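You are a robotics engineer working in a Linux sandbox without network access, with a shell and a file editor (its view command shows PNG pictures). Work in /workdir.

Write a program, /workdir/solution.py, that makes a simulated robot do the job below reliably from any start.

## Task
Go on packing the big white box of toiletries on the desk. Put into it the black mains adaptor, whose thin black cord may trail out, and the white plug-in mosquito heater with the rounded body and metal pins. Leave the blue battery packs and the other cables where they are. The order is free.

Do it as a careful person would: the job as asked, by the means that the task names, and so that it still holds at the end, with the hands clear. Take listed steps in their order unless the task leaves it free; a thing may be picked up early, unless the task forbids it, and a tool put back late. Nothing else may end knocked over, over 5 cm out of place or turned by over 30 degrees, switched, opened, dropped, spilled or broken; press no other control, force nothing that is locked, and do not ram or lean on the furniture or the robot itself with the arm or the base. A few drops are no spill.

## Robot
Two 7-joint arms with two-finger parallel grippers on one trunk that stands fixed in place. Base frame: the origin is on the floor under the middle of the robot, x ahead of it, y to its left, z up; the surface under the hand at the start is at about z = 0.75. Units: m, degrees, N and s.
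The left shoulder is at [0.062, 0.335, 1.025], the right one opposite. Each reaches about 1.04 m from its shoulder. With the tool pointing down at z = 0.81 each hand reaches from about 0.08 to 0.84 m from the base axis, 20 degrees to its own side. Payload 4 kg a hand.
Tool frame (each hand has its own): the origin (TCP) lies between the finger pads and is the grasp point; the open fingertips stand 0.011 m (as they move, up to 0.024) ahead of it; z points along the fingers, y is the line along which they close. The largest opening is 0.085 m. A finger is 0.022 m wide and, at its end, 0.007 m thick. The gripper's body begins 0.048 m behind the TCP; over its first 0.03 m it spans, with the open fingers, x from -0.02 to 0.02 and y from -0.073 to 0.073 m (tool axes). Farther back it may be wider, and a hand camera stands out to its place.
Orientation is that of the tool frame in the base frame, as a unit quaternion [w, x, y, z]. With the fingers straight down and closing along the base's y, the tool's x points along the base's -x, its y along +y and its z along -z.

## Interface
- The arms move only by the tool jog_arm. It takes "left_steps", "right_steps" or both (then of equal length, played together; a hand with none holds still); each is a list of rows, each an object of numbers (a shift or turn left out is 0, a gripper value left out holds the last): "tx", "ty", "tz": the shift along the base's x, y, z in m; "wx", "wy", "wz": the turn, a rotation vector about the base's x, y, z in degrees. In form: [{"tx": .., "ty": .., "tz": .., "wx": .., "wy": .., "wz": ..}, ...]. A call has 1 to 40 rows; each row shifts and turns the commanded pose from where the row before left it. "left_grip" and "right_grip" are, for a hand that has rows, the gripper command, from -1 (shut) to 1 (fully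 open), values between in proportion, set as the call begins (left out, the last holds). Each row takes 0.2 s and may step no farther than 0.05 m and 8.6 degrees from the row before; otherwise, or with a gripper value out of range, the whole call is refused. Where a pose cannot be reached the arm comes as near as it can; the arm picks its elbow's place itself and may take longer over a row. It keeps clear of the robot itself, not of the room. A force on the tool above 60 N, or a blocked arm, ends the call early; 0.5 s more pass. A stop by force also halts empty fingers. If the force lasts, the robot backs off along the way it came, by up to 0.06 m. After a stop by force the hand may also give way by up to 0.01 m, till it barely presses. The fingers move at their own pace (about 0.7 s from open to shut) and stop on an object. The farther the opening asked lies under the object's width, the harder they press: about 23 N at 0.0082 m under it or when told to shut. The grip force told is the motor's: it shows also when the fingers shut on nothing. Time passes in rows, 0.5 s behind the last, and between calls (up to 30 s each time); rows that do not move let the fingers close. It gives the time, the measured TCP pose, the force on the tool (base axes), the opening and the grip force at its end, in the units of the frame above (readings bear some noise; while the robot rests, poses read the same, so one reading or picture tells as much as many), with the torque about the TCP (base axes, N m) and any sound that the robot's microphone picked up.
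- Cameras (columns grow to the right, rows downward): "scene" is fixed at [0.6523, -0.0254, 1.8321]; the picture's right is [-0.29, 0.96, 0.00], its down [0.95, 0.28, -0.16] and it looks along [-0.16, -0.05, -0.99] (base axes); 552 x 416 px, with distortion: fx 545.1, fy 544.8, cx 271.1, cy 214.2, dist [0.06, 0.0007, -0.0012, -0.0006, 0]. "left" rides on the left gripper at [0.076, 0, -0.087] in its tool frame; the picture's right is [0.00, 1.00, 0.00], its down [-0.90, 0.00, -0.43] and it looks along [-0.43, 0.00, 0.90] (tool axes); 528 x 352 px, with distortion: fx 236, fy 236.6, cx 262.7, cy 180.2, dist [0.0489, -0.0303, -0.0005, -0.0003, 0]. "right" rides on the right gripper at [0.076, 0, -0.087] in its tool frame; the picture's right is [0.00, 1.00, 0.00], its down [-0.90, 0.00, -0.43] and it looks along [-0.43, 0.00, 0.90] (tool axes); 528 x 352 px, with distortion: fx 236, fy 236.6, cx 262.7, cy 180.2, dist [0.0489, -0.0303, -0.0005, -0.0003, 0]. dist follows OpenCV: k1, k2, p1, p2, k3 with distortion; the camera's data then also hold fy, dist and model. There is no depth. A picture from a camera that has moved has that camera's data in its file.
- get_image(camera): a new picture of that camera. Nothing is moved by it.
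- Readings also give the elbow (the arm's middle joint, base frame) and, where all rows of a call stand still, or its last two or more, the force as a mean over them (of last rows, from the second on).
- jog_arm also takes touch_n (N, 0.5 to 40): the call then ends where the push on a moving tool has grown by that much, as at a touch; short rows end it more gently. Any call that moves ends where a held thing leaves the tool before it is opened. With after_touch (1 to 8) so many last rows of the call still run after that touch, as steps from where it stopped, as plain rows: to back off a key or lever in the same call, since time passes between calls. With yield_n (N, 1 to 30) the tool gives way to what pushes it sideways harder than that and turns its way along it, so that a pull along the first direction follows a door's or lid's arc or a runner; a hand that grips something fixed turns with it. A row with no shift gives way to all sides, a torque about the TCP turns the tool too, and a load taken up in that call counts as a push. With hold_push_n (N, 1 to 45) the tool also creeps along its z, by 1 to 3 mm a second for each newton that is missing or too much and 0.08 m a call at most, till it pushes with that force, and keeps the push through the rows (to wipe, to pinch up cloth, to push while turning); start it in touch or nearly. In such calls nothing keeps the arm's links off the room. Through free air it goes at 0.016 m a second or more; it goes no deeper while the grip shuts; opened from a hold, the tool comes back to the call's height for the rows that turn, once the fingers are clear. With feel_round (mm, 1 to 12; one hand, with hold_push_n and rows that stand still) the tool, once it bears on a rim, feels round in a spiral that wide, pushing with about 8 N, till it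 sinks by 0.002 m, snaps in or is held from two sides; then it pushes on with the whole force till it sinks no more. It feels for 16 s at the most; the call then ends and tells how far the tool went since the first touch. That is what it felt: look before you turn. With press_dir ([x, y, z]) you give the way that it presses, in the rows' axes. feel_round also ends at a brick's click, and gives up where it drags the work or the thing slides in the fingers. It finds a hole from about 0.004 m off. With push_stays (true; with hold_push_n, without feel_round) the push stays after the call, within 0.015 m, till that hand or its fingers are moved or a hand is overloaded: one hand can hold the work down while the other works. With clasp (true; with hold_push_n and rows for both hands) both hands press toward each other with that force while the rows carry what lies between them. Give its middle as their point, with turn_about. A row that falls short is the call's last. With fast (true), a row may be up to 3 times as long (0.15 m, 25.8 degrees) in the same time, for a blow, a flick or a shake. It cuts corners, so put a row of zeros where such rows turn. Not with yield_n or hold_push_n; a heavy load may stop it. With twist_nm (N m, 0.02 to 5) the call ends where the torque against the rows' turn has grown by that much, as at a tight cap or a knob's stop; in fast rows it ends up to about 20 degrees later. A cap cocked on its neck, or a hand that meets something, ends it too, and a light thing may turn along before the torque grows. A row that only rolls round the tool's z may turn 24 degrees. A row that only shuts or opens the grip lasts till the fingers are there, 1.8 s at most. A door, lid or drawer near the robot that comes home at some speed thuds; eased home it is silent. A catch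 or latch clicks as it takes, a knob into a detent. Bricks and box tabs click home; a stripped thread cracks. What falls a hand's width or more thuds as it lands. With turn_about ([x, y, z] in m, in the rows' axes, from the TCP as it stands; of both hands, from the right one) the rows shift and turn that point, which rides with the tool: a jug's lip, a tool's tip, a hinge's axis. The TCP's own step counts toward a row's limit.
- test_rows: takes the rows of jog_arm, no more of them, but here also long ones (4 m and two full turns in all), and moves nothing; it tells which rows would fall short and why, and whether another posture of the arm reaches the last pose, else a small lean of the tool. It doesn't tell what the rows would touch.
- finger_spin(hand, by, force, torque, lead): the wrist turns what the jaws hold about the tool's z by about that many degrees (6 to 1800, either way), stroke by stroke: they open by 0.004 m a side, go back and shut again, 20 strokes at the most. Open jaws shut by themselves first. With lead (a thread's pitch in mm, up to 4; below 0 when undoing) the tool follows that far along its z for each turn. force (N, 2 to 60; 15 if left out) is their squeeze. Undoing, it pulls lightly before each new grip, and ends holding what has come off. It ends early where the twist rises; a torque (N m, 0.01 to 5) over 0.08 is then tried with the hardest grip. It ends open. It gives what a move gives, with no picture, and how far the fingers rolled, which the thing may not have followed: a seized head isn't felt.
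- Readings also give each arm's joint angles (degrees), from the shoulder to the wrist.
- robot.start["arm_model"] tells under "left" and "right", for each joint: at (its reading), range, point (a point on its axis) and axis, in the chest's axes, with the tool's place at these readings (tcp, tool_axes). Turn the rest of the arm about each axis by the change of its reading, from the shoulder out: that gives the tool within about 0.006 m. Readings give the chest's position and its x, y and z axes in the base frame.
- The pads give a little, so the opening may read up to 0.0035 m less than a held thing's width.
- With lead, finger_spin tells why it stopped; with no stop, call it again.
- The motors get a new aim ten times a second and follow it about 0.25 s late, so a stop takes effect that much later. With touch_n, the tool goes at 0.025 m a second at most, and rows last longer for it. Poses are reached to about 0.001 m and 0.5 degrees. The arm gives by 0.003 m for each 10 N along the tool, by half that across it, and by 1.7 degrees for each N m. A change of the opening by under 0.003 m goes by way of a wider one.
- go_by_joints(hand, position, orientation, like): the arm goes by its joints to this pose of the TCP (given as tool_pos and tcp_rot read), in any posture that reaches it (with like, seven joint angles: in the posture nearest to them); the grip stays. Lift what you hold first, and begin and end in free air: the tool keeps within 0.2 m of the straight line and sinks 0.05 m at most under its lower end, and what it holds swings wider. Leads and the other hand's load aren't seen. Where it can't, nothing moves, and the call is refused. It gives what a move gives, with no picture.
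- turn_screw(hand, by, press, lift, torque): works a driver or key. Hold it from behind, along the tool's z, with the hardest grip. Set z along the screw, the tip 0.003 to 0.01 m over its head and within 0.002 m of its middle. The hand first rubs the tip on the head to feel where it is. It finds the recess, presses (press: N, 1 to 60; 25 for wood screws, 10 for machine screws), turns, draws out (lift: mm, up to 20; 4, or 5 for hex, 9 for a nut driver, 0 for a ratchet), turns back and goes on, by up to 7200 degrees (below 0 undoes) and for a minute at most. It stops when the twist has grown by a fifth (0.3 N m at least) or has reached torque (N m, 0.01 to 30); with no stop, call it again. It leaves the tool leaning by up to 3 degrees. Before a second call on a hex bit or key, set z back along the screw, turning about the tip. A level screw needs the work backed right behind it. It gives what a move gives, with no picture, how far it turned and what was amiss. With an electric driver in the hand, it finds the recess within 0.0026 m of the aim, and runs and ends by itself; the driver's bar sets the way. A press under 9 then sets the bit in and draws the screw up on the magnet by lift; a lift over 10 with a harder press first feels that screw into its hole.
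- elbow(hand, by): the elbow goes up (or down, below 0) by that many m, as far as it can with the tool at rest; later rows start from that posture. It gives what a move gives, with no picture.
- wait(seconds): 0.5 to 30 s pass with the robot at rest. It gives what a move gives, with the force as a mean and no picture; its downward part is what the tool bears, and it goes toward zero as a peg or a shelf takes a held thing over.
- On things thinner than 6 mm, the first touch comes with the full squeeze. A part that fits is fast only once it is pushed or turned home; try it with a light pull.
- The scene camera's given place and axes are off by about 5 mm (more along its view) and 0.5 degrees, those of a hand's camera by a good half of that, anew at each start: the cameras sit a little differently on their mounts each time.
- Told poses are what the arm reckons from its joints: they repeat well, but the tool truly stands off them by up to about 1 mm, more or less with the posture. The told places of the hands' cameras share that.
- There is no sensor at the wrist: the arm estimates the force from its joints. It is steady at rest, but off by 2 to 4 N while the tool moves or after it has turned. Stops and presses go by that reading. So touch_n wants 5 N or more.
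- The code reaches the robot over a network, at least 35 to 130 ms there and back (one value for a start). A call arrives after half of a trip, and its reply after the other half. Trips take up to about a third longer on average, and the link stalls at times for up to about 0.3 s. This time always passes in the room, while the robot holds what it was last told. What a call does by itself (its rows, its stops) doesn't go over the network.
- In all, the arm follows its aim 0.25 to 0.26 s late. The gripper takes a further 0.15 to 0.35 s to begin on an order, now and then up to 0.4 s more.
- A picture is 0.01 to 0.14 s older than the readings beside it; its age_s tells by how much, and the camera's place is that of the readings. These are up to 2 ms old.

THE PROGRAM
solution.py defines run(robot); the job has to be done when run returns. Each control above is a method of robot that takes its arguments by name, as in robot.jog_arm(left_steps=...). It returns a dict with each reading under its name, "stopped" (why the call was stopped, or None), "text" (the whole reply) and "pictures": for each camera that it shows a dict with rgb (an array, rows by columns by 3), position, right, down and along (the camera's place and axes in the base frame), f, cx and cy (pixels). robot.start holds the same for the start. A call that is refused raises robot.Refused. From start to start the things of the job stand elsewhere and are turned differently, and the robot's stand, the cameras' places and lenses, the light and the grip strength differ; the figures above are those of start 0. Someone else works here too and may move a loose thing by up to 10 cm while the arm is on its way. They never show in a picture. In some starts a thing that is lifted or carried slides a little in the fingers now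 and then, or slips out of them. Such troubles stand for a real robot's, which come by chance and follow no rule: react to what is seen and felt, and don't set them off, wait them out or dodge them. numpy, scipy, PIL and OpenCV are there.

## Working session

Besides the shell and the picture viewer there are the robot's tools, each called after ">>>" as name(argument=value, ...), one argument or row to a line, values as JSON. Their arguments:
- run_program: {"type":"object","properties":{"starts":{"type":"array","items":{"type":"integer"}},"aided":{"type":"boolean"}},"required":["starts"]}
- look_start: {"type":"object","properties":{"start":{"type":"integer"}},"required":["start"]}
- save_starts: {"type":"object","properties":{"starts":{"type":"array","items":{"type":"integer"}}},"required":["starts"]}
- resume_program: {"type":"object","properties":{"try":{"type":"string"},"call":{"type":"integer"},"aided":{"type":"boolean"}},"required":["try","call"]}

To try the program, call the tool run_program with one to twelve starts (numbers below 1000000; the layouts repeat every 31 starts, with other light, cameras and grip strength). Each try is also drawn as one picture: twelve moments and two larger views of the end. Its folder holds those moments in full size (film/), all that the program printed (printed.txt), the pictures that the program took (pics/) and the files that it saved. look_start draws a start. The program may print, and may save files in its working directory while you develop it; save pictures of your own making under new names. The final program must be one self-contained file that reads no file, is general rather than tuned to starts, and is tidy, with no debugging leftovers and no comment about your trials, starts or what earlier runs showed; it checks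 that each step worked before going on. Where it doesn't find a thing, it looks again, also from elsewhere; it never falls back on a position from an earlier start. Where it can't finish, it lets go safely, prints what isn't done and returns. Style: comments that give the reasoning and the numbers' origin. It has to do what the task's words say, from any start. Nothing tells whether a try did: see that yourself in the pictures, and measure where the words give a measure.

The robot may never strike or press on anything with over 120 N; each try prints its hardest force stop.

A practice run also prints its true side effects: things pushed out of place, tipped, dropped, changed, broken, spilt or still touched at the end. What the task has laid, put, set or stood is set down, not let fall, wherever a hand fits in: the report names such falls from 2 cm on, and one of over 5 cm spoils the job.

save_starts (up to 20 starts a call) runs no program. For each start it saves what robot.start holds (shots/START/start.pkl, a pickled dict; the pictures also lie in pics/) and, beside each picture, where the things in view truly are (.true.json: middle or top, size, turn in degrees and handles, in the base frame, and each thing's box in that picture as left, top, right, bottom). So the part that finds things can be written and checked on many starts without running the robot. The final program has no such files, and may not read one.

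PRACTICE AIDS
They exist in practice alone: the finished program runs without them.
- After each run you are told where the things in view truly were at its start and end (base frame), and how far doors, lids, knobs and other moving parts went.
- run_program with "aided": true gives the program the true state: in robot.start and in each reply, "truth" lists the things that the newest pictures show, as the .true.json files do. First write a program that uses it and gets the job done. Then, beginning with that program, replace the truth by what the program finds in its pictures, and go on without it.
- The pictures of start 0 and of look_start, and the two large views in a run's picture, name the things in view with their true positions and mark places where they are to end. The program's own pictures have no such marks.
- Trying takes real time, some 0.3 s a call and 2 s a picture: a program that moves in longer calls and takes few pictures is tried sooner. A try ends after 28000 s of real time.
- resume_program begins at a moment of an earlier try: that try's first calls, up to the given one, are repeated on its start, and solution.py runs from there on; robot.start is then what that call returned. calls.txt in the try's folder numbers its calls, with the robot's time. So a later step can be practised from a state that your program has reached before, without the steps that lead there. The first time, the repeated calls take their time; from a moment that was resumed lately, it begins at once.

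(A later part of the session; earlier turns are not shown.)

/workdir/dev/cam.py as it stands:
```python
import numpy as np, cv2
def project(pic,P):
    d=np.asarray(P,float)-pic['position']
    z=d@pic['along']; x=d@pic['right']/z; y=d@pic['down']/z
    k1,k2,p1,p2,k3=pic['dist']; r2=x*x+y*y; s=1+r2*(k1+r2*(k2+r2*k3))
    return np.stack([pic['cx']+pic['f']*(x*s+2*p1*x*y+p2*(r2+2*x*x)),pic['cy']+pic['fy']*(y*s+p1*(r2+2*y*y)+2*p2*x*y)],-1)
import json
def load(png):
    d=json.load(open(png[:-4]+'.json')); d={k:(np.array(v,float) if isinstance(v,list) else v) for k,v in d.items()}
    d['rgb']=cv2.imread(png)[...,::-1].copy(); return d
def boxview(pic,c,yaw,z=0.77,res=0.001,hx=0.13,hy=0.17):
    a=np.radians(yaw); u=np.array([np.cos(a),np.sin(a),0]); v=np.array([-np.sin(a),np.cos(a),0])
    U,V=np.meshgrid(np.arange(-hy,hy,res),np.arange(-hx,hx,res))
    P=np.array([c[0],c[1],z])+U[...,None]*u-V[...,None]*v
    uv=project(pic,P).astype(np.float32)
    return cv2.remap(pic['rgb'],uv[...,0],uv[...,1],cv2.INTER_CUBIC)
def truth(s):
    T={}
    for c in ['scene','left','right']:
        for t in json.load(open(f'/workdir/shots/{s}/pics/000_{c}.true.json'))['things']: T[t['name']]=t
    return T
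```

>>> run_program(
  starts=[599815,352412,658621,458049,463118,390389,578305,440464,764664,845170,982843,234160],
)

```text
start 599815: the program ran to its end; ended at 107 s after 60 calls; force stops 0; side effects: none; picture: runs/035_start599815/film.png
truly, at the start (base frame, m): black mains adaptor middle [0.514, -0.144, 0.765], turned -92.0 degrees; big white box middle [0.768, 0.021, 0.812], turned -88.0 degrees; white plug-in mosquito heater middle [0.53, 0.158, 0.764], turned -90.0 degrees; black cord of the mains adaptor middle [0.424, -0.147, 0.756]; barrel plug of the mains adaptor middle [0.512, -0.353, 0.754], turned -169.0 degrees; white carton of cotton pads middle [0.691, 0.152, 0.762], turned -88.0 degrees
truly, at the end (base frame, m): black mains adaptor middle [0.81, 0.074, 0.787], turned -77.0 degrees; big white box middle [0.768, 0.021, 0.812], turned -88.0 degrees; white plug-in mosquito heater middle [0.835, -0.076, 0.787], turned -87.0 degrees; thick white supply flex middle [0.664, 0.662, 0.738]
The mosquito heater lies in the box.
The mains adaptor lies in the box.

start 352412: the program ran to its end; ended at 116 s after 60 calls; force stops 0; side effects: none; picture: runs/035_start352412/film.png
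truly, at the start (base frame, m): black mains adaptor middle [0.514, -0.094, 0.765], turned -92.0 degrees; big white box middle [0.713, 0.007, 0.812], turned 88.0 degrees; white plug-in mosquito heater middle [0.53, 0.208, 0.764], turned -90.0 degrees; cap of the toner bottle middle [0.617, 0.091, 0.765], turned -92.0 degrees; black cord of the mains adaptor middle [0.424, -0.097, 0.756]
truly, at the end (base frame, m): black mains adaptor middle [0.674, -0.045, 0.787], turned 88.0 degrees; big white box middle [0.713, 0.007, 0.812], turned 88.0 degrees; white plug-in mosquito heater middle [0.772, -0.087, 0.783], turned -61.0 degrees; barrel plug of the mains adaptor middle [0.589, -0.114, 0.884], turned -43.0 degrees; black cord of the mains adaptor middle [0.671, -0.107, 0.835]
The mosquito heater lies in the box.
The mains adaptor lies in the box.

start 658621: the program ran to its end; ended at 107 s after 60 calls; force stops 0; side effects: none; picture: runs/035_start658621/film.png
truly, at the start (base frame, m): black mains adaptor middle [0.514, -0.144, 0.765], turned -92.0 degrees; big white box middle [0.748, 0.0, 0.812], turned 96.0 degrees; white plug-in mosquito heater middle [0.53, 0.158, 0.764], turned -90.0 degrees; black cord of the mains adaptor middle [0.424, -0.147, 0.756]; barrel plug of the mains adaptor middle [0.512, -0.353, 0.754], turned -169.0 degrees; white carton of cotton buds middle [0.685, -0.108, 0.765], turned 96.0 degrees; white carton of thread middle [0.697, -0.14, 0.762], turned 96.0 degrees
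truly, at the end (base frame, m): black mains adaptor middle [0.733, 0.087, 0.789], turned -10.0 degrees; big white box middle [0.748, 0.0, 0.812], turned 96.0 degrees; white plug-in mosquito heater middle [0.723, -0.062, 0.786], turned 149.0 degrees; thick white supply flex middle [0.664, 0.662, 0.738]
The mosquito heater lies in the box.
The mains adaptor lies in the box.

start 458049: the program ran to its end; ended at 114 s after 59 calls; force stops 0; side effects: none; picture: runs/035_start458049/film.png
truly, at the start (base frame, m): black mains adaptor middle [0.514, -0.144, 0.765], turned -92.0 degrees; big white box middle [0.712, -0.047, 0.812], turned 84.0 degrees; white plug-in mosquito heater middle [0.53, 0.158, 0.764], turned -90.0 degrees; black cord of the mains adaptor middle [0.424, -0.147, 0.756]; barrel plug of the mains adaptor middle [0.512, -0.353, 0.754], turned -169.0 degrees; white carton of cotton buds middle [0.628, -0.139, 0.765], turned 84.0 degrees; white carton of thread middle [0.632, -0.173, 0.762], turned 84.0 degrees
truly, at the end (base frame, m): black mains adaptor middle [0.701, -0.113, 0.788], turned -98.0 degrees; big white box middle [0.712, -0.047, 0.812], turned 84.0 degrees; white plug-in mosquito heater middle [0.756, 0.038, 0.783], turned -125.0 degrees; white carton of thread middle [0.632, -0.173, 0.762], turned 84.0 degrees; thick white supply flex middle [0.664, 0.662, 0.738]
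The mosquito heater lies in the box.
The mains adaptor lies in the box.

start 463118: the program ran to its end; ended at 112 s after 60 calls; force stops 0; side effects: none; picture: runs/035_start463118/film.png
truly, at the start (base frame, m): black mains adaptor middle [0.514, -0.194, 0.765], turned -92.0 degrees; big white box middle [0.74, -0.095, 0.812], turned 97.0 degrees; white plug-in mosquito heater middle [0.53, 0.108, 0.764], turned -90.0 degrees; black cord of the mains adaptor middle [0.424, -0.197, 0.756]; cap of the toner bottle middle [0.631, -0.021, 0.765], turned -83.0 degrees; brown bottle of toner middle [0.663, -0.017, 0.765], turned -83.0 degrees; brown bottle of hair oil middle [0.656, -0.043, 0.766], turned 92.0 degrees; cap of the hair oil bottle middle [0.688, -0.041, 0.767], turned 92.0 degrees; broad white shoe cloth carton middle [0.722, 0.027, 0.762], turned 97.0 degrees; barrel plug of the mains adaptor middle [0.512, -0.403, 0.754], turned -169.0 degrees; small yellow pack of plasters middle [0.643, -0.105, 0.759], turned 96.0 degrees; white carton of cotton buds middle [0.679, -0.204, 0.765], turned 97.0 degrees
truly, at the end (base frame, m): black mains adaptor middle [0.741, -0.165, 0.79], turned -97.0 degrees; big white box middle [0.74, -0.095, 0.812], turned 97.0 degrees; white plug-in mosquito heater middle [0.804, -0.125, 0.776], turned 106.0 degrees; barrel plug of the mains adaptor middle [0.629, -0.216, 0.772], turned 103.0 degrees; thick white supply flex middle [0.664, 0.612, 0.738]; white carton of thread middle [0.691, -0.236, 0.762], turned 97.0 degrees; black cord of the mains adaptor middle [0.653, -0.138, 0.817]; white carton of cotton buds middle [0.679, -0.204, 0.765], turned 97.0 degrees
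The mosquito heater lies in the box.
The mains adaptor lies in the box.

start 390389: the program ran to its end; ended at 134 s after 75 calls; force stops 0; side effects: none; picture: runs/035_start390389/film.png
truly, at the start (base frame, m): black mains adaptor middle [0.514, -0.094, 0.765], turned -92.0 degrees; big white box middle [0.714, 0.233, 0.812], turned -88.0 degrees; white plug-in mosquito heater middle [0.53, 0.208, 0.764], turned -90.0 degrees; black cord of the mains adaptor middle [0.424, -0.097, 0.756]; barrel plug of the mains adaptor middle [0.512, -0.303, 0.754], turned -169.0 degrees
truly, at the end (base frame, m): black mains adaptor middle [0.748, 0.287, 0.787], turned -83.0 degrees; big white box middle [0.714, 0.233, 0.812], turned -88.0 degrees; white plug-in mosquito heater middle [0.698, 0.191, 0.767], turned -33.0 degrees; black cord of the mains adaptor middle [0.646, 0.304, 0.824]; white carton of cotton pads middle [0.639, 0.364, 0.762], turned -88.0 degrees; barrel plug of the mains adaptor middle [0.586, 0.223, 0.814], turned 88.0 degrees; flat white carton of floss middle [0.704, 0.366, 0.758], turned -88.0 degrees; white usb charger middle [0.7, 0.33, 0.766], turned 2.0 degrees; slim white toothbrush carton middle [0.714, 0.299, 0.762], turned -88.0 degrees; cap of the shampoo tube middle [0.698, 0.266, 0.767], turned -89.0 degrees; white carton of thread middle [0.776, 0.369, 0.762], turned -88.0 degrees; white carton of cotton buds middle [0.785, 0.336, 0.765], turned -88.0 degrees; black comb middle [0.704, 0.243, 0.755], turned -92.0 degrees; white tube of shampoo middle [0.755, 0.268, 0.76], turned -89.0 degrees
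The mosquito heater lies in the box.
The mains adaptor lies in the box.

start 578305: the program ran to its end; ended at 185 s after 115 calls; force stops 0; side effects: none; picture: runs/035_start578305/film.png
truly, at the start (base frame, m): black mains adaptor middle [0.514, -0.144, 0.765], turned -92.0 degrees; big white box middle [0.723, -0.129, 0.812], turned 79.0 degrees; white plug-in mosquito heater middle [0.53, 0.158, 0.764], turned -90.0 degrees; black cord of the mains adaptor middle [0.424, -0.147, 0.756]; barrel plug of the mains adaptor middle [0.512, -0.353, 0.754], turned -169.0 degrees; cap of the toner bottle middle [0.644, -0.027, 0.766], turned -115.0 degrees; white carton of cotton buds middle [0.631, -0.212, 0.765], turned 79.0 degrees; white carton of thread middle [0.632, -0.246, 0.762], turned 80.0 degrees
truly, at the end (base frame, m): black mains adaptor middle [0.735, -0.209, 0.789], turned -102.0 degrees; big white box middle [0.718, -0.145, 0.812], turned 77.0 degrees; white plug-in mosquito heater middle [0.775, -0.152, 0.767], turned -148.0 degrees; white carton of thread middle [0.622, -0.261, 0.762], turned 77.0 degrees; white carton of cotton buds middle [0.621, -0.232, 0.765], turned 76.0 degrees; flat white carton of floss middle [0.693, -0.277, 0.758], turned 77.0 degrees; barrel plug of the mains adaptor middle [0.575, -0.197, 0.774], turned 54.0 degrees; white usb charger middle [0.705, -0.251, 0.766], turned 169.0 degrees; white carton of cotton pads middle [0.756, -0.293, 0.762], turned 77.0 degrees; slim white toothbrush carton middle [0.7, -0.215, 0.762], turned 76.0 degrees; thick white supply flex middle [0.664, 0.662, 0.738]; black cord of the mains adaptor middle [0.651, -0.137, 0.794]
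The mosquito heater lies in the box.
The mains adaptor lies in the box.

start 440464: the simulator could not run this start; take another

start 764664: the program ran to its end; ended at 112 s after 60 calls; force stops 0; side effects: none; picture: runs/035_start764664/film.png
truly, at the start (base frame, m): black mains adaptor middle [0.514, -0.094, 0.765], turned -92.0 degrees; big white box middle [0.724, -0.06, 0.812], turned -97.0 degrees; white plug-in mosquito heater middle [0.53, 0.208, 0.764], turned -90.0 degrees; black cord of the mains adaptor middle [0.424, -0.097, 0.756]
truly, at the end (base frame, m): black mains adaptor middle [0.708, -0.099, 0.796], turned -44.0 degrees; big white box middle [0.724, -0.06, 0.812], turned -97.0 degrees; white plug-in mosquito heater middle [0.694, -0.097, 0.767], turned -41.0 degrees; barrel plug of the mains adaptor middle [0.574, -0.148, 0.863], turned -152.0 degrees; black cord of the mains adaptor middle [0.672, -0.161, 0.827]
The mosquito heater lies in the box.
The mains adaptor lies in the box.

start 845170: the program ran to its end; ended at 109 s after 61 calls; force stops 0; side effects: none; picture: runs/035_start845170/film.png
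truly, at the start (base frame, m): black mains adaptor middle [0.564, -0.144, 0.765], turned -92.0 degrees; big white box middle [0.781, -0.028, 0.812], turned 73.0 degrees; white plug-in mosquito heater middle [0.58, 0.158, 0.764], turned -90.0 degrees; black cord of the mains adaptor middle [0.474, -0.147, 0.756]; barrel plug of the mains adaptor middle [0.562, -0.353, 0.754], turned -169.0 degrees; cap of the toner bottle middle [0.709, 0.078, 0.765], turned -105.0 degrees
truly, at the end (base frame, m): black mains adaptor middle [0.757, -0.084, 0.789], turned -145.0 degrees; big white box middle [0.781, -0.028, 0.812], turned 73.0 degrees; white plug-in mosquito heater middle [0.839, 0.051, 0.783], turned -123.0 degrees
The mosquito heater lies in the box.
The mains adaptor lies in the box.

start 982843: the program ran to its end; ended at 129 s after 69 calls; force stops 0; side effects: none; picture: runs/035_start982843/film.png
truly, at the start (base frame, m): black mains adaptor middle [0.514, -0.194, 0.765], turned -92.0 degrees; big white box middle [0.715, -0.004, 0.812], turned -90.0 degrees; white plug-in mosquito heater middle [0.53, 0.108, 0.764], turned -90.0 degrees; white carton of cotton pads middle [0.645, 0.13, 0.762], turned -90.0 degrees; black cord of the mains adaptor middle [0.424, -0.197, 0.756]
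truly, at the end (base frame, m): black mains adaptor middle [0.754, 0.041, 0.788], turned 1.0 degrees; big white box middle [0.711, -0.003, 0.812], turned -91.0 degrees; white plug-in mosquito heater middle [0.687, 0.091, 0.789], turned 177.0 degrees; thick white supply flex middle [0.664, 0.612, 0.738]; red switch of the socket block middle [0.33, 0.655, 0.778], turned to -12.0 degrees (shut -12.0, open 12.0)
truly, parts that move: red switch of the socket block turns from -12 (shut) to 12 (open) degrees: -12 at the start, -12 to -12 on the way, -12 at the end
The mosquito heater lies in the box.
The mains adaptor lies in the box.

start 234160: the program ran to its end; ended at 106 s after 61 calls; force stops 0; side effects: none; picture: runs/035_start234160/film.png
truly, at the start (base frame, m): black mains adaptor middle [0.564, -0.144, 0.765], turned -92.0 degrees; big white box middle [0.781, -0.028, 0.812], turned 73.0 degrees; white plug-in mosquito heater middle [0.58, 0.158, 0.764], turned -90.0 degrees; black cord of the mains adaptor middle [0.474, -0.147, 0.756]; barrel plug of the mains adaptor middle [0.562, -0.353, 0.754], turned -169.0 degrees; white carton of thread middle [0.679, -0.137, 0.762], turned 73.0 degrees; white carton of cotton buds middle [0.681, -0.103, 0.765], turned 73.0 degrees
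truly, at the end (base frame, m): black mains adaptor middle [0.748, -0.085, 0.789], turned -167.0 degrees; big white box middle [0.781, -0.028, 0.812], turned 73.0 degrees; white plug-in mosquito heater middle [0.843, 0.033, 0.779], turned -138.0 degrees; barrel plug of the mains adaptor middle [0.573, -0.229, 0.765], turned 140.0 degrees; black cord of the mains adaptor middle [0.626, -0.109, 0.827]
The mosquito heater lies in the box.
The mains adaptor lies in the box.
```

```bash
cd /workdir && md5sum solution.py && ls -d runs/035_* && python3 dev/triple2.py runs/035_* && for d in runs/035_*; do echo "== $d"; cat $d/printed.txt; done
```

```text
4d94325a60dae5af04b322f631d1c6f6  solution.py
runs/035_start234160
runs/035_start352412
runs/035_start390389
runs/035_start458049
runs/035_start463118
runs/035_start578305
runs/035_start599815
runs/035_start658621
runs/035_start764664
runs/035_start845170
runs/035_start982843
== runs/035_start234160
The mosquito heater lies in the box.
The mains adaptor lies in the box.
== runs/035_start352412
The mosquito heater lies in the box.
The mains adaptor lies in the box.
== runs/035_start390389
The mosquito heater lies in the box.
The mains adaptor lies in the box.
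== runs/035_start458049
The mosquito heater lies in the box.
The mains adaptor lies in the box.
== runs/035_start463118
The mosquito heater lies in the box.
The mains adaptor lies in the box.
== runs/035_start578305
The mosquito heater lies in the box.
The mains adaptor lies in the box.
== runs/035_start599815
The mosquito heater lies in the box.
The mains adaptor lies in the box.
== runs/035_start658621
The mosquito heater lies in the box.
The mains adaptor lies in the box.
== runs/035_start764664
The mosquito heater lies in the box.
The mains adaptor lies in the box.
== runs/035_start845170
The mosquito heater lies in the box.
The mains adaptor lies in the box.
== runs/035_start982843
The mosquito heater lies in the box.
The mains adaptor lies in the box.
```

View /workdir/dev/a.png

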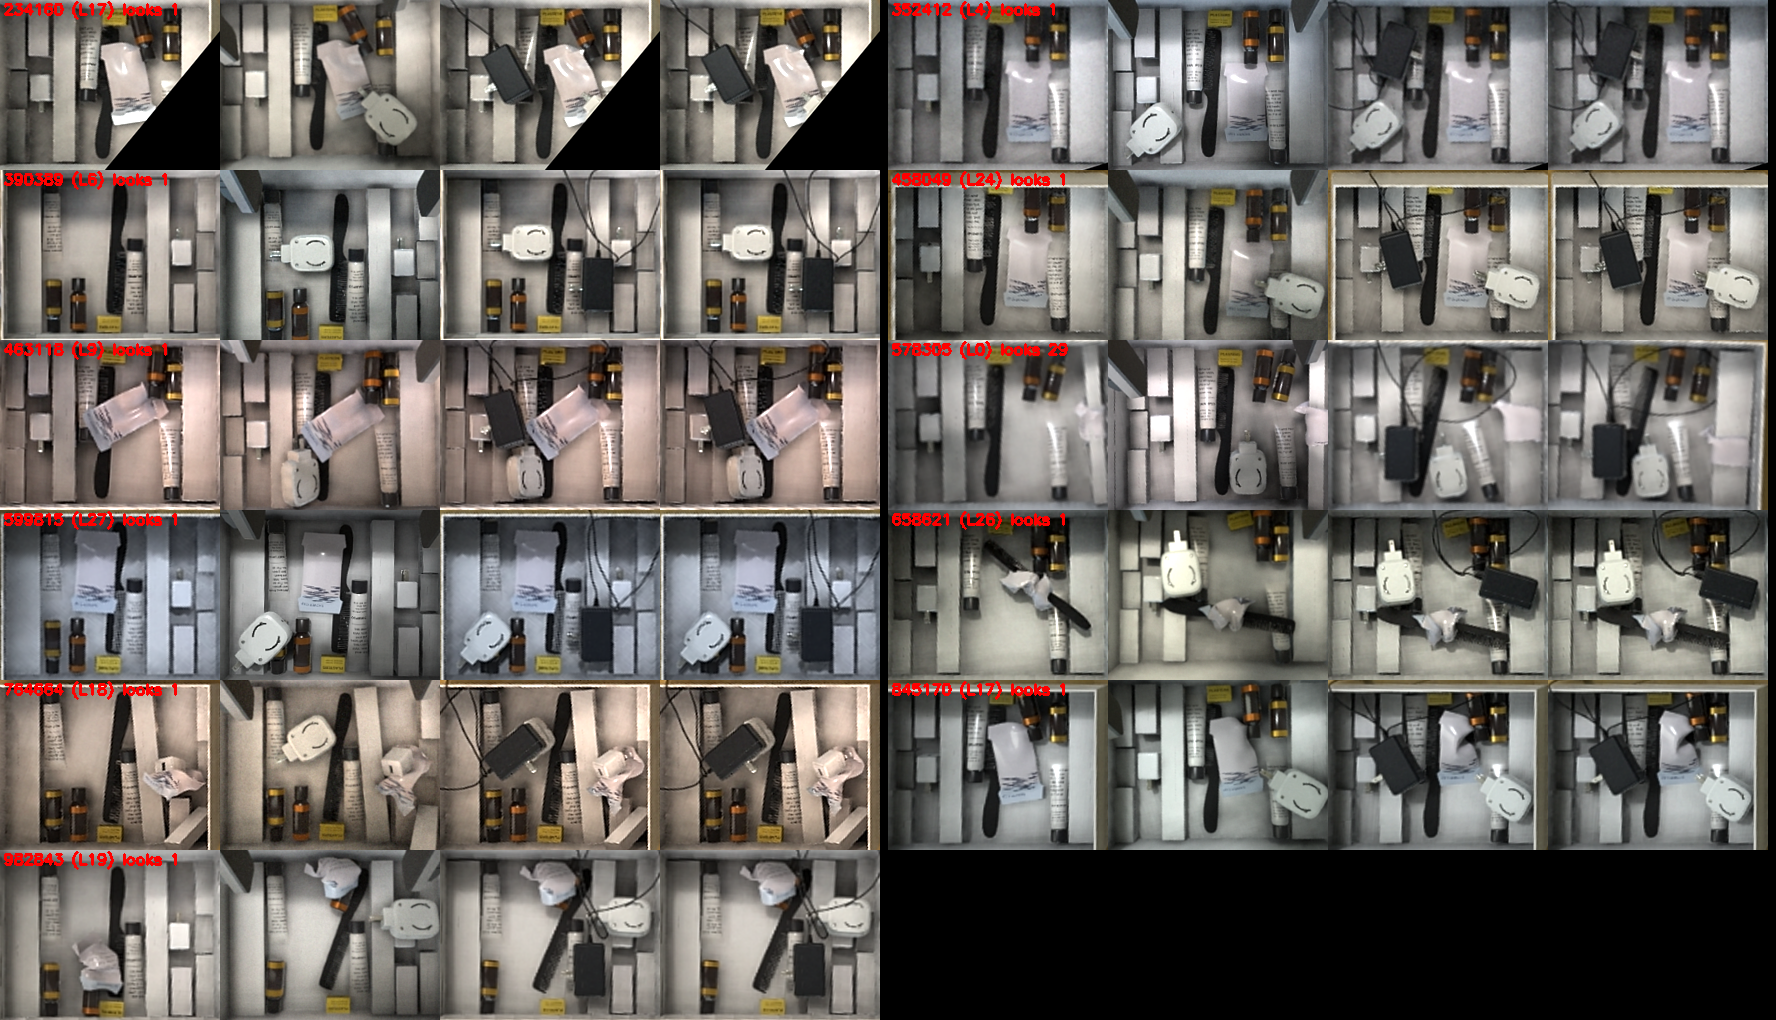

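```bash
cd /workdir && sed -n 420,800p solution.py
```

```text
    for level in levels:
        values, seen, mean = mean_of_seen(views, box, at_height(xy, FLOOR_Z + level), details)
        spread = (np.abs(values - mean) * seen).sum(0) / np.maximum(seen.sum(0) - 1, 1)
        # What fewer than two views see costs 0.3, about as much as plain card with its grain.
        costs.append((blur(spread, 1.3) + 0.03) / (blur(seen.sum(0) >= 2, 1.3) + 0.1))
    costs = np.dstack(costs)
    chosen = smoothest(costs + 1.2 * levels)    # where nothing tells, the lower height is the likelier
    height = cv2.medianBlur(np.maximum(levels[chosen], 0), 5)
    height = cv2.morphologyEx(height, cv2.MORPH_OPEN, disc(0.007, CELL / 2))    # narrower peaks are mismatches
    misfit = blur(np.take_along_axis(costs, chosen[..., None], -1)[..., 0], 4)

    points = at_height(xy, FLOOR_Z + height)
    lilac, yellow, light = (mean_of_seen(views, box, points, [getattr(view, name) for view in views])[2]
                            for name in ("lilac", "yellow", "light"))
    lilac, yellow, light = (m - np.median(m) for m in (lilac, yellow, light))
    loose = np.maximum(ramp(light, -0.45, -0.75), ramp(yellow, 0.15, 0.30))
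    loose = cv2.morphologyEx(loose, cv2.MORPH_OPEN, np.ones((7, 7)))    # not the dark gaps between cartons
    pouch = ramp(blur(np.clip(lilac, -0.02, 0.05) * (1 - loose), 4), 0.012, 0.024)
    restless = np.maximum(pouch, ramp(misfit, 0.38, 0.50))
    return Contents(*(m[::2, ::2].astype(np.float32) for m in (height, restless, loose)))


def measure_box(views, guess):
    """The box as one hand's camera sees it. The rim's known size tells by how much that camera
    sits off its told height; the views are put right by that."""
    error = np.median([fit_box(view, guess, 0.012)[1] for view in views])
    for view in views:
        view.eye[2] += error
    xy, yaw, score = zip(*(fit_box(view, guess, 0.009)[0] for view in views))
    return Box(np.median(xy, axis=0), np.median(yaw), min(score))


def dark_body_at(view, box, place):
    """Whether the picture shows, about that place, a black patch too wide for a comb or a bottle."""
    xy = out_of(box, place.xy + grid((0.05, 0.05), 0.002))
    seen, light = view.read(at_height(xy, FLOOR_Z + place.height + 0.025), view.light)
    card = np.percentile(view.read(at_height(out_of(box, CELLS), FLOOR_Z + 0.02), view.light)[1], 75)
    dark = (seen & (light < card - 0.6)).astype(np.uint8)
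    return cv2.erode(dark, disc(0.016, 0.002), borderValue=0).any()


def heap_grew(before, after, kind, where=True):
    """Whether the box holds a new patch as wide and high as a good part of the thing."""
    rise = cv2.morphologyEx(after.height - before.height, cv2.MORPH_OPEN, disc(0.007, CELL))
    new = (rise > 0.012) & (after.restless < 0.5) & where
    x0, x1, half = kind.lies[0].body[0]
    return new.sum() * CELL ** 2 > 0.35 * (x1 - x0) * 2 * half


def stirred(before, after, box, where=True):
    """Whether anything in the box has moved between two pictures from the same place. The grain
    changes the light by under 0.12; a carton's edge that shifts by 0.002 changes some 4 cm2."""
    points = at_height(out_of(box, CELLS), FLOOR_Z + 0.02)
    seen, change = after.read(points, blur(after.light - before.light, 1.3))
    return (seen & where & (np.abs(change - np.median(change)) > 0.12)).sum() * CELL ** 2 > 0.0003


# ---------------------------------------------------------------- choosing a grip and a place

Pose = namedtuple("Pose", "position yaw pitch")

# How a hand holds a thing. The pitch stays from the desk to the box, so the thing stays level.
#   turn     the hand's yaw less the thing's
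#   offset   the TCP in the thing's frame, from the middle of its underside
#   aside    how far the open hand is moved along the closing line, away from the box
Grip = namedtuple("Grip", "hand turn pitch offset aside opening cost")
Place = namedtuple("Place", "xy yaw height cost")    # in the box's frame
Plan = namedtuple("Plan", "cost grip place")

RELEASE = 0.012     # the fingers open by just this much in the box
CLEARANCE = 0.007   # from the walls: the cameras sit up to 0.004 off, the arm 0.001 to 0.002


def width_of(lie):
    return 2 * lie.body[0][2]


def own_yaw(hand, yaw):
    """The yaw as that arm gets to it. From the start, the last joint lets each hand turn by
    300 degrees toward its own side and hardly at all toward the other."""
    return wrap(yaw - 150 * SIDE[hand]) + 150 * SIDE[hand]


def strain(hand, position, yaw, pitch):
    """0 for a pose well within reach, 1 and more for one beyond it."""
    wrist = position - WRIST * tool_axes(yaw, pitch)[:, 2]
    distance = np.linalg.norm(wrist - SHOULDER * [1, SIDE[hand], 1], axis=-1)
    twist = abs(own_yaw(hand, yaw) - 150 * SIDE[hand])
    return np.maximum(np.maximum(distance - REACH[1], REACH[0] - distance) / 0.04 + 1, max(twist / 30 - 4, 0))


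def raised(pose, z):
    return pose._replace(position=at_height(pose.position[:2], z))


def hand_points(opening, yaw, pitch):
    return block_points(hand_blocks(opening) + CAMERA_BLOCKS, 0.008) @ tool_axes(yaw, pitch).T


def wall_clearance(box, pose, opening):
    """How far the hand, outside the box, stays from its walls."""
    points = pose.position + hand_points(opening, pose.yaw, pose.pitch)
    return np.maximum(box_distance(box, points[:, :2]), points[:, 2] - RIM_Z - 0.003).min()


def grasp_pose(thing, grip):
    xy = out_of(thing, grip.offset[:2] + [0, grip.aside])
    return Pose(at_height(xy, DESK_Z + grip.offset[2]), thing.yaw + grip.turn, grip.pitch)


def release_pose(box, place, grip):
    yaw = box.yaw + place.yaw
    xy = out_of(box, place.xy) + turn2(yaw) @ grip.offset[:2]
    return Pose(at_height(xy, FLOOR_Z + place.height + grip.offset[2]), yaw + grip.turn, grip.pitch)


def fit_grip(thing, box, hand, turn, pitch):
    """That way of gripping the thing where it lies, or None if it is out of reach or the box
    is in the way."""
    width, axes = width_of(thing.lie), tool_axes(turn, pitch)
    tip = tip_ahead(width)
    # The fingers' lowest corner stays 0.005 above the desk, or takes the top 0.025 of a tall thing.
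    z = max(0.005, thing.lie.height - 0.025) - tip * axes[2, 2] + 0.011 * abs(axes[2, 0])
    offset = np.array([thing.lie.grip_x - (tip - 0.011) * axes[0, 2], 0, z])
    # Each finger gets 0.012 of play. Near the box the play on its side is given up to 0.006,
    # first by a narrower opening and then by moving the hand aside.
    for cost, (play, aside) in enumerate(((0.012, 0), (0.008, 0), (0.012, 0.006), (0.012, -0.006),
                                          (0.017, 0.011), (0.017, -0.011))):
        grip = Grip(hand, turn, pitch, offset, aside, min(width + 2 * play, FULL_OPENING), 0)
        pose = grasp_pose(thing, grip)
        effort = max(strain(hand, *pose), strain(hand, *raised(pose, CARRY_Z)))
        if effort < 1 and wall_clearance(box, pose, grip.opening) > CLEARANCE:
            return grip._replace(cost=0.1 * cost + 0.5 * effort + abs(pitch - CAMERA_TILT) / 40)
    return None


def highest(image, footprint):
    return cv2.dilate(image, footprint.astype(np.uint8), borderType=cv2.BORDER_REPLICATE)


def rest_map(contents, thing, yaw):
    """For the thing over each cell: the height at which it lands, and what speaks against it.
    A cost of 1 stands for about 0.005 of settling after it is let go."""
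    lie, local = thing.lie, grid((0.066, 0.066), CELL) @ turn2(yaw)
    body, whole = part_distance(lie.body[:1], local), part_distance(lie.body + lie.extras, local)
    # Necks and pins are some 0.006 higher than the underside.
    height = np.maximum(highest(contents.height, body < -0.002), highest(contents.height, whole < 0.003) - 0.006)
    # It stays put if something bears it beyond its middle in every direction. The map draws
    # things up to two cells too wide, which is taken off here.
    solid = cv2.erode(contents.height, disc(2 * CELL, CELL))
    borne = np.min([highest(solid, (body < -0.002) & (local @ turn2(way)[:, 0] > 0.005))
                    for way in range(0, 360, 45)], axis=0)
    cost = (height - borne) / 0.005 + height / 0.05 + 8 * ramp(height, 0.035, 0.05)    # no high piles
    cost += 4 * correlate(contents.loose, whole < 0.004)
    for reach, weight in ((0.0, 4.0), (0.012, 2.0), (0.03, 1.0)):    # restless things come nearer
        cost += weight * highest(contents.restless, body < reach)
    near_restless = blur(contents.restless, 0.035 / CELL)
    cost += 3 * near_restless
    if thing.kind is ADAPTOR:    # even the cord's weight can set the pouch moving
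        touched = ramp(near_restless, 0.05, 0.25)    # 1 over the pouch, fading within 0.04 of it
        index = (CELLS - CELLS[0, 0] + (CORD_LOOP @ turn2(yaw).T)[:, None, None]) / CELL
        cost += 5 * np.max([cv2.remap(touched, i[..., 1], i[..., 0], cv2.INTER_NEAREST)
                            for i in index.astype(np.float32)], axis=0)
    return height, (cost + highest(cost, np.ones((3, 3)))) / 2    # the aim is good to about a cell


def best_place(contents, box, thing, grip, rests, shun=()):
    """Where that grip sets the thing down best, or None. rests: rest_map's results by yaw."""
    lie, best = thing.lie, None
    outline = np.array([(x, y * half, 0) for x0, x1, half in lie.body + lie.extras for x in (x0, x1) for y in (-1, 1)])
    for yaw, (height, cost) in rests.items():
        spin = Rotation.from_euler("z", yaw, degrees=True).as_matrix()
        tcp = spin @ grip.offset
        hand = tcp + hand_points(width_of(lie) + RELEASE, yaw + grip.turn, grip.pitch)
        # All that goes under the rim needs room within the walls, even if it lands 0.015 lower.
        points = np.vstack([outline @ spin.T, hand[np.argsort(hand[:, 2])]])
        last = np.searchsorted(points[:, 2], RIM_Z - FLOOR_Z + 0.015 - height) - 1
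        farthest = np.maximum(CELLS + np.maximum.accumulate(points[:, :2])[last],
                              -CELLS - np.minimum.accumulate(points[:, :2])[last])
        room = (BOX_HALF - WALL - farthest).min(-1)
        effort = strain(grip.hand, at_height(out_of(box, CELLS + tcp[:2]), CARRY_Z),
                        box.yaw + yaw + grip.turn, grip.pitch)
        allowed = (room > CLEARANCE) & (effort < 1)
        for place in shun:
            allowed &= np.linalg.norm(CELLS - place.xy, axis=-1) > 0.03
        allowed[1::2] = allowed[:, 1::2] = False
        if not allowed.any():
            continue

        # The fingers are not to land before the thing does, nor to open against anything.
        low = hand[hand[:, 2] < hand[:, 2].min() + 0.045]
        index = np.argwhere(allowed)[:, None] + np.round(low[:, :2] / CELL).astype(int)
        under = tuple(np.moveaxis(np.clip(index, 0, np.subtract(height.shape, 1)), -1, 0))
        overlap = (contents.height[under] - low[:, 2]).max(1) - height[allowed]
        total = (cost + 0.5 * effort + ramp(room, 0.02, CLEARANCE))[allowed]
        total += np.maximum(overlap + 0.002, 0) / 0.004 + 2 * (contents.restless[under] * (low[:, 2] < 0.025)).max(1)
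        # A small turn keeps the cord from winding round the hand.
        swing = own_yaw(grip.hand, box.yaw + yaw + grip.turn) - own_yaw(grip.hand, thing.yaw + grip.turn)
        total += abs(swing) / (120 if thing.kind is ADAPTOR else 400)
        i = np.argmin(total)
        if best is None or total[i] < best.cost:
            best = Place(CELLS[allowed][i], yaw, float(height[allowed][i]), float(total[i]))
    return best


def rest_maps(contents, thing):
    return {yaw: rest_map(contents, thing, yaw) for yaw in range(0, 360, 15)}


def possible_grips(thing, box):
    grips = (fit_grip(thing, box, *way) for way in product(SIDE, (0, 180), (10, 25, 40)))
    return [grip for grip in grips if grip is not None]


def ranked_plans(contents, box, thing, shun=()):
    """The ways to pack the thing, the best first."""
    rests = rest_maps(contents, thing)
    pairs = [(grip, best_place(contents, box, thing, grip, rests, shun)) for grip in possible_grips(thing, box)]
    return sorted((Plan(grip.cost + place.cost, grip, place) for grip, place in pairs if place), key=lambda p: p.cost)


def with_thing(contents, thing, place):
    """The contents as they will be with the thing set down, which may lie two cells off its aim."""
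    covered = part_distance(thing.lie.body + thing.lie.extras, into(place, CELLS)) < 2 * CELL
    return contents._replace(height=np.where(covered, np.float32(place.height + thing.lie.height), contents.height))


def plans_leaving_room(contents, box, thing, later):
    """The box has few good places. So the thing's best ones, up to eight, are each weighed
    together with the best that it leaves for the later thing."""
    options, shun = [], []
    while len(options) < 8:
        plans = ranked_plans(contents, box, thing, shun)
        # The later thing costs about 1 at best, so dearer places than this cannot win.
        if not plans or any(total < plans[0].cost + 1 for total, _ in options):
            break
        theirs = ranked_plans(with_thing(contents, thing, plans[0].place), box, later)
        options.append((plans[0].cost + (theirs[0].cost if theirs else 20), plans))
        shun.append(plans[0].place)
    return [plan for _, plans in sorted(options, key=lambda option: option[0]) for plan in plans]


# ---------------------------------------------------------------- moving

class Setback(Exception):
    """A step did not work out; the next try begins with a new look."""


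# The force estimate is off by up to 4 N while the tool moves, and by up to 6 N when it turns
# from rising to sinking. So a way down begins with the firmer touch and ends with the light one.
FIRM_TOUCH, LIGHT_TOUCH = 9.0, 5.0
STILL = {"tz": 0.0}
PARKED_JOINTS = [-30, 19, 5, 84, -38, 78, 94]    # the parking pose by the arm model, alike for both arms


def other(hand):
    return "left" if hand == "right" else "right"


def park_pose(hand):
    """Out of the other arm's way and the scene camera's, the camera toward the desk's middle,
    and so far ahead that the upper arm does not stand upright."""
    return Pose(np.array([0.54, 0.44 * SIDE[hand], 1.10]), 130 * SIDE[hand], 35)


def viewing_pose(hand, target, eye_z, yaws):
    """The camera over a point of the desk, at the first of the yaws that is in reach. Where
    the arm is too short for that, it looks in from the robot's side."""
    poses = []
    for yaw, pitch in product(np.multiply(yaws, SIDE[hand]), (CAMERA_TILT, 35, 45)):
        back = turn2(yaw)[:, 0] * (eye_z - RIM_Z) * np.tan(np.radians(pitch - CAMERA_TILT))
        poses.append(Pose(at_height(target + back, eye_z) - tool_axes(yaw, pitch) @ CAMERA, yaw, pitch))
    return min(poses, key=lambda pose: max(strain(hand, *pose), 0.9))


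def grip_command(opening):
    return float(np.clip(2 * opening / FULL_OPENING - 1, -1, 1))


class Arms:
    """The robot's controls in terms of poses, and its latest readings."""

    def __init__(self, robot):
        self.robot, self.readings = robot, robot.start

    def look(self, camera):
        return View(camera, self.robot.get_image(camera=camera)["pictures"][camera], self.readings)

    def wait(self, seconds):
        self.readings = self.robot.wait(seconds=seconds)

    def width(self, hand):
        return self.readings[hand + "_width"]

    def pose(self, hand):
        position, axes = tool_pose(self.readings, hand)
        yaw, pitch = np.degrees(np.arctan2([-axes[0, 1], axes[2, 0]], [axes[1, 1], -axes[2, 2]]))
        return Pose(position, own_yaw(hand, yaw), pitch)

    def off(self, hand, pose):
        return np.linalg.norm(self.pose(hand).position - pose.position)

    def rows(self, hand, legs, angle=8.0):
        """Rows along straight lines from the hand's pose. A leg is a pose and the rows' length."""
        rows, (position, axes) = [], tool_pose(self.readings, hand)
        start = np.hstack(self.pose(hand))
        for pose, step in legs:
            end = np.array([*pose.position, own_yaw(hand, pose.yaw), pose.pitch])
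            count = max(np.linalg.norm((end - start)[:3]) / step, np.linalg.norm((end - start)[3:]) / angle)
            for point in np.linspace(start, end, int(count) + 2)[1:]:
                turned = tool_axes(*point[3:])
                turn = Rotation.from_matrix(turned @ axes.T).as_rotvec(degrees=True)
                row = np.hstack([point[:3] - position, turn]).tolist()
                rows.append(dict(zip(("tx", "ty", "tz", "wx", "wy", "wz"), row)))
                position, axes = point[:3], turned
            start = end
        return rows

    def jog(self, rows, **options):
        """Play rows, given by hand, 40 to a call. Gives why they were stopped, or None."""
        count = max(map(len, rows.values()))
        for first in range(0, count, 40):
            steps = {hand + "_steps": (own + [STILL] * count)[first:min(first + 40, count)] for hand, own in rows.items()}
            self.readings = self.robot.jog_arm(**steps, **options)
            if self.readings["stopped"]:
                break
        return self.readings["stopped"]

    def glide(self, rows, **options):
        """Play rows through free air, where nothing is meant to stop them."""
        if self.jog(rows, **options):
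            raise Setback(f"an arm was stopped: {self.readings['stopped']}")

    def can_follow(self, hand, poses):
        reply = self.robot.test_rows(**{hand + "_steps": self.rows(hand, [(pose, 0.3) for pose in poses], 45.0)})
        return not reply.get(hand + " hand would fall short")

    def rise(self, hand):
        """Straight up to above the rim, slowly over the first 0.02."""
        pose = self.pose(hand)
        if pose.position[2] < CARRY_Z - 0.01:
            legs = [(raised(pose, min(pose.position[2] + 0.02, CARRY_Z)), 0.008), (raised(pose, CARRY_Z), 0.03)]
            self.glide({hand: self.rows(hand, legs)})

    def unwind(self, hand):
        """An upper arm that has passed the upright is in its mirrored posture (second joint below
        zero), where the first joint soon comes to its end. At the parking pose there is room to
        swing it back; if that is refused, the arm works on as it is."""
        if self.readings[hand + "_joint angles"][1] >= 0:
            return
        self.glide({hand: self.rows(hand, [(park_pose(hand), 0.045)])})
        if self.off(hand, park_pose(hand)) < 0.05:
            here = {"position": self.readings[hand + "_tool_pos"], "orientation": self.readings[hand + "_tcp_rot"]}
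            with suppress(self.robot.Refused):
                self.readings = self.robot.go_by_joints(hand=hand, like=PARKED_JOINTS, **here)

    def approach(self, hand, pose, opening=None, within=0.006):
        """Through the free air above the rim, while the other arm makes way. True if the hand gets
        there. The last row stands still, so that the arm is at rest for a picture."""
        for side in SIDE:
            self.rise(side)
        options = {} if opening is None else {hand + "_grip": grip_command(opening)}
        for attempt in range(3):
            if attempt == 2:
                self.unwind(hand)
            rows = {hand: self.rows(hand, [(pose, 0.045)]) + [STILL]}
            if self.off(other(hand), park_pose(other(hand))) > 0.05:
                rows[other(hand)] = self.rows(other(hand), [(park_pose(other(hand)), 0.045)])
            self.glide(rows, **options)
            if self.off(hand, pose) < within:
                return True
        return False

    def travel(self, hand, pose, opening=None, within=0.006):
        if not self.approach(hand, pose, opening, within):
            raise Setback(f"the {hand} arm does not get to its pose")

    def park(self):
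        for hand in SIDE:
            if self.off(hand, park_pose(hand)) > 0.05:
                self.travel(hand, park_pose(hand), within=0.05)
```

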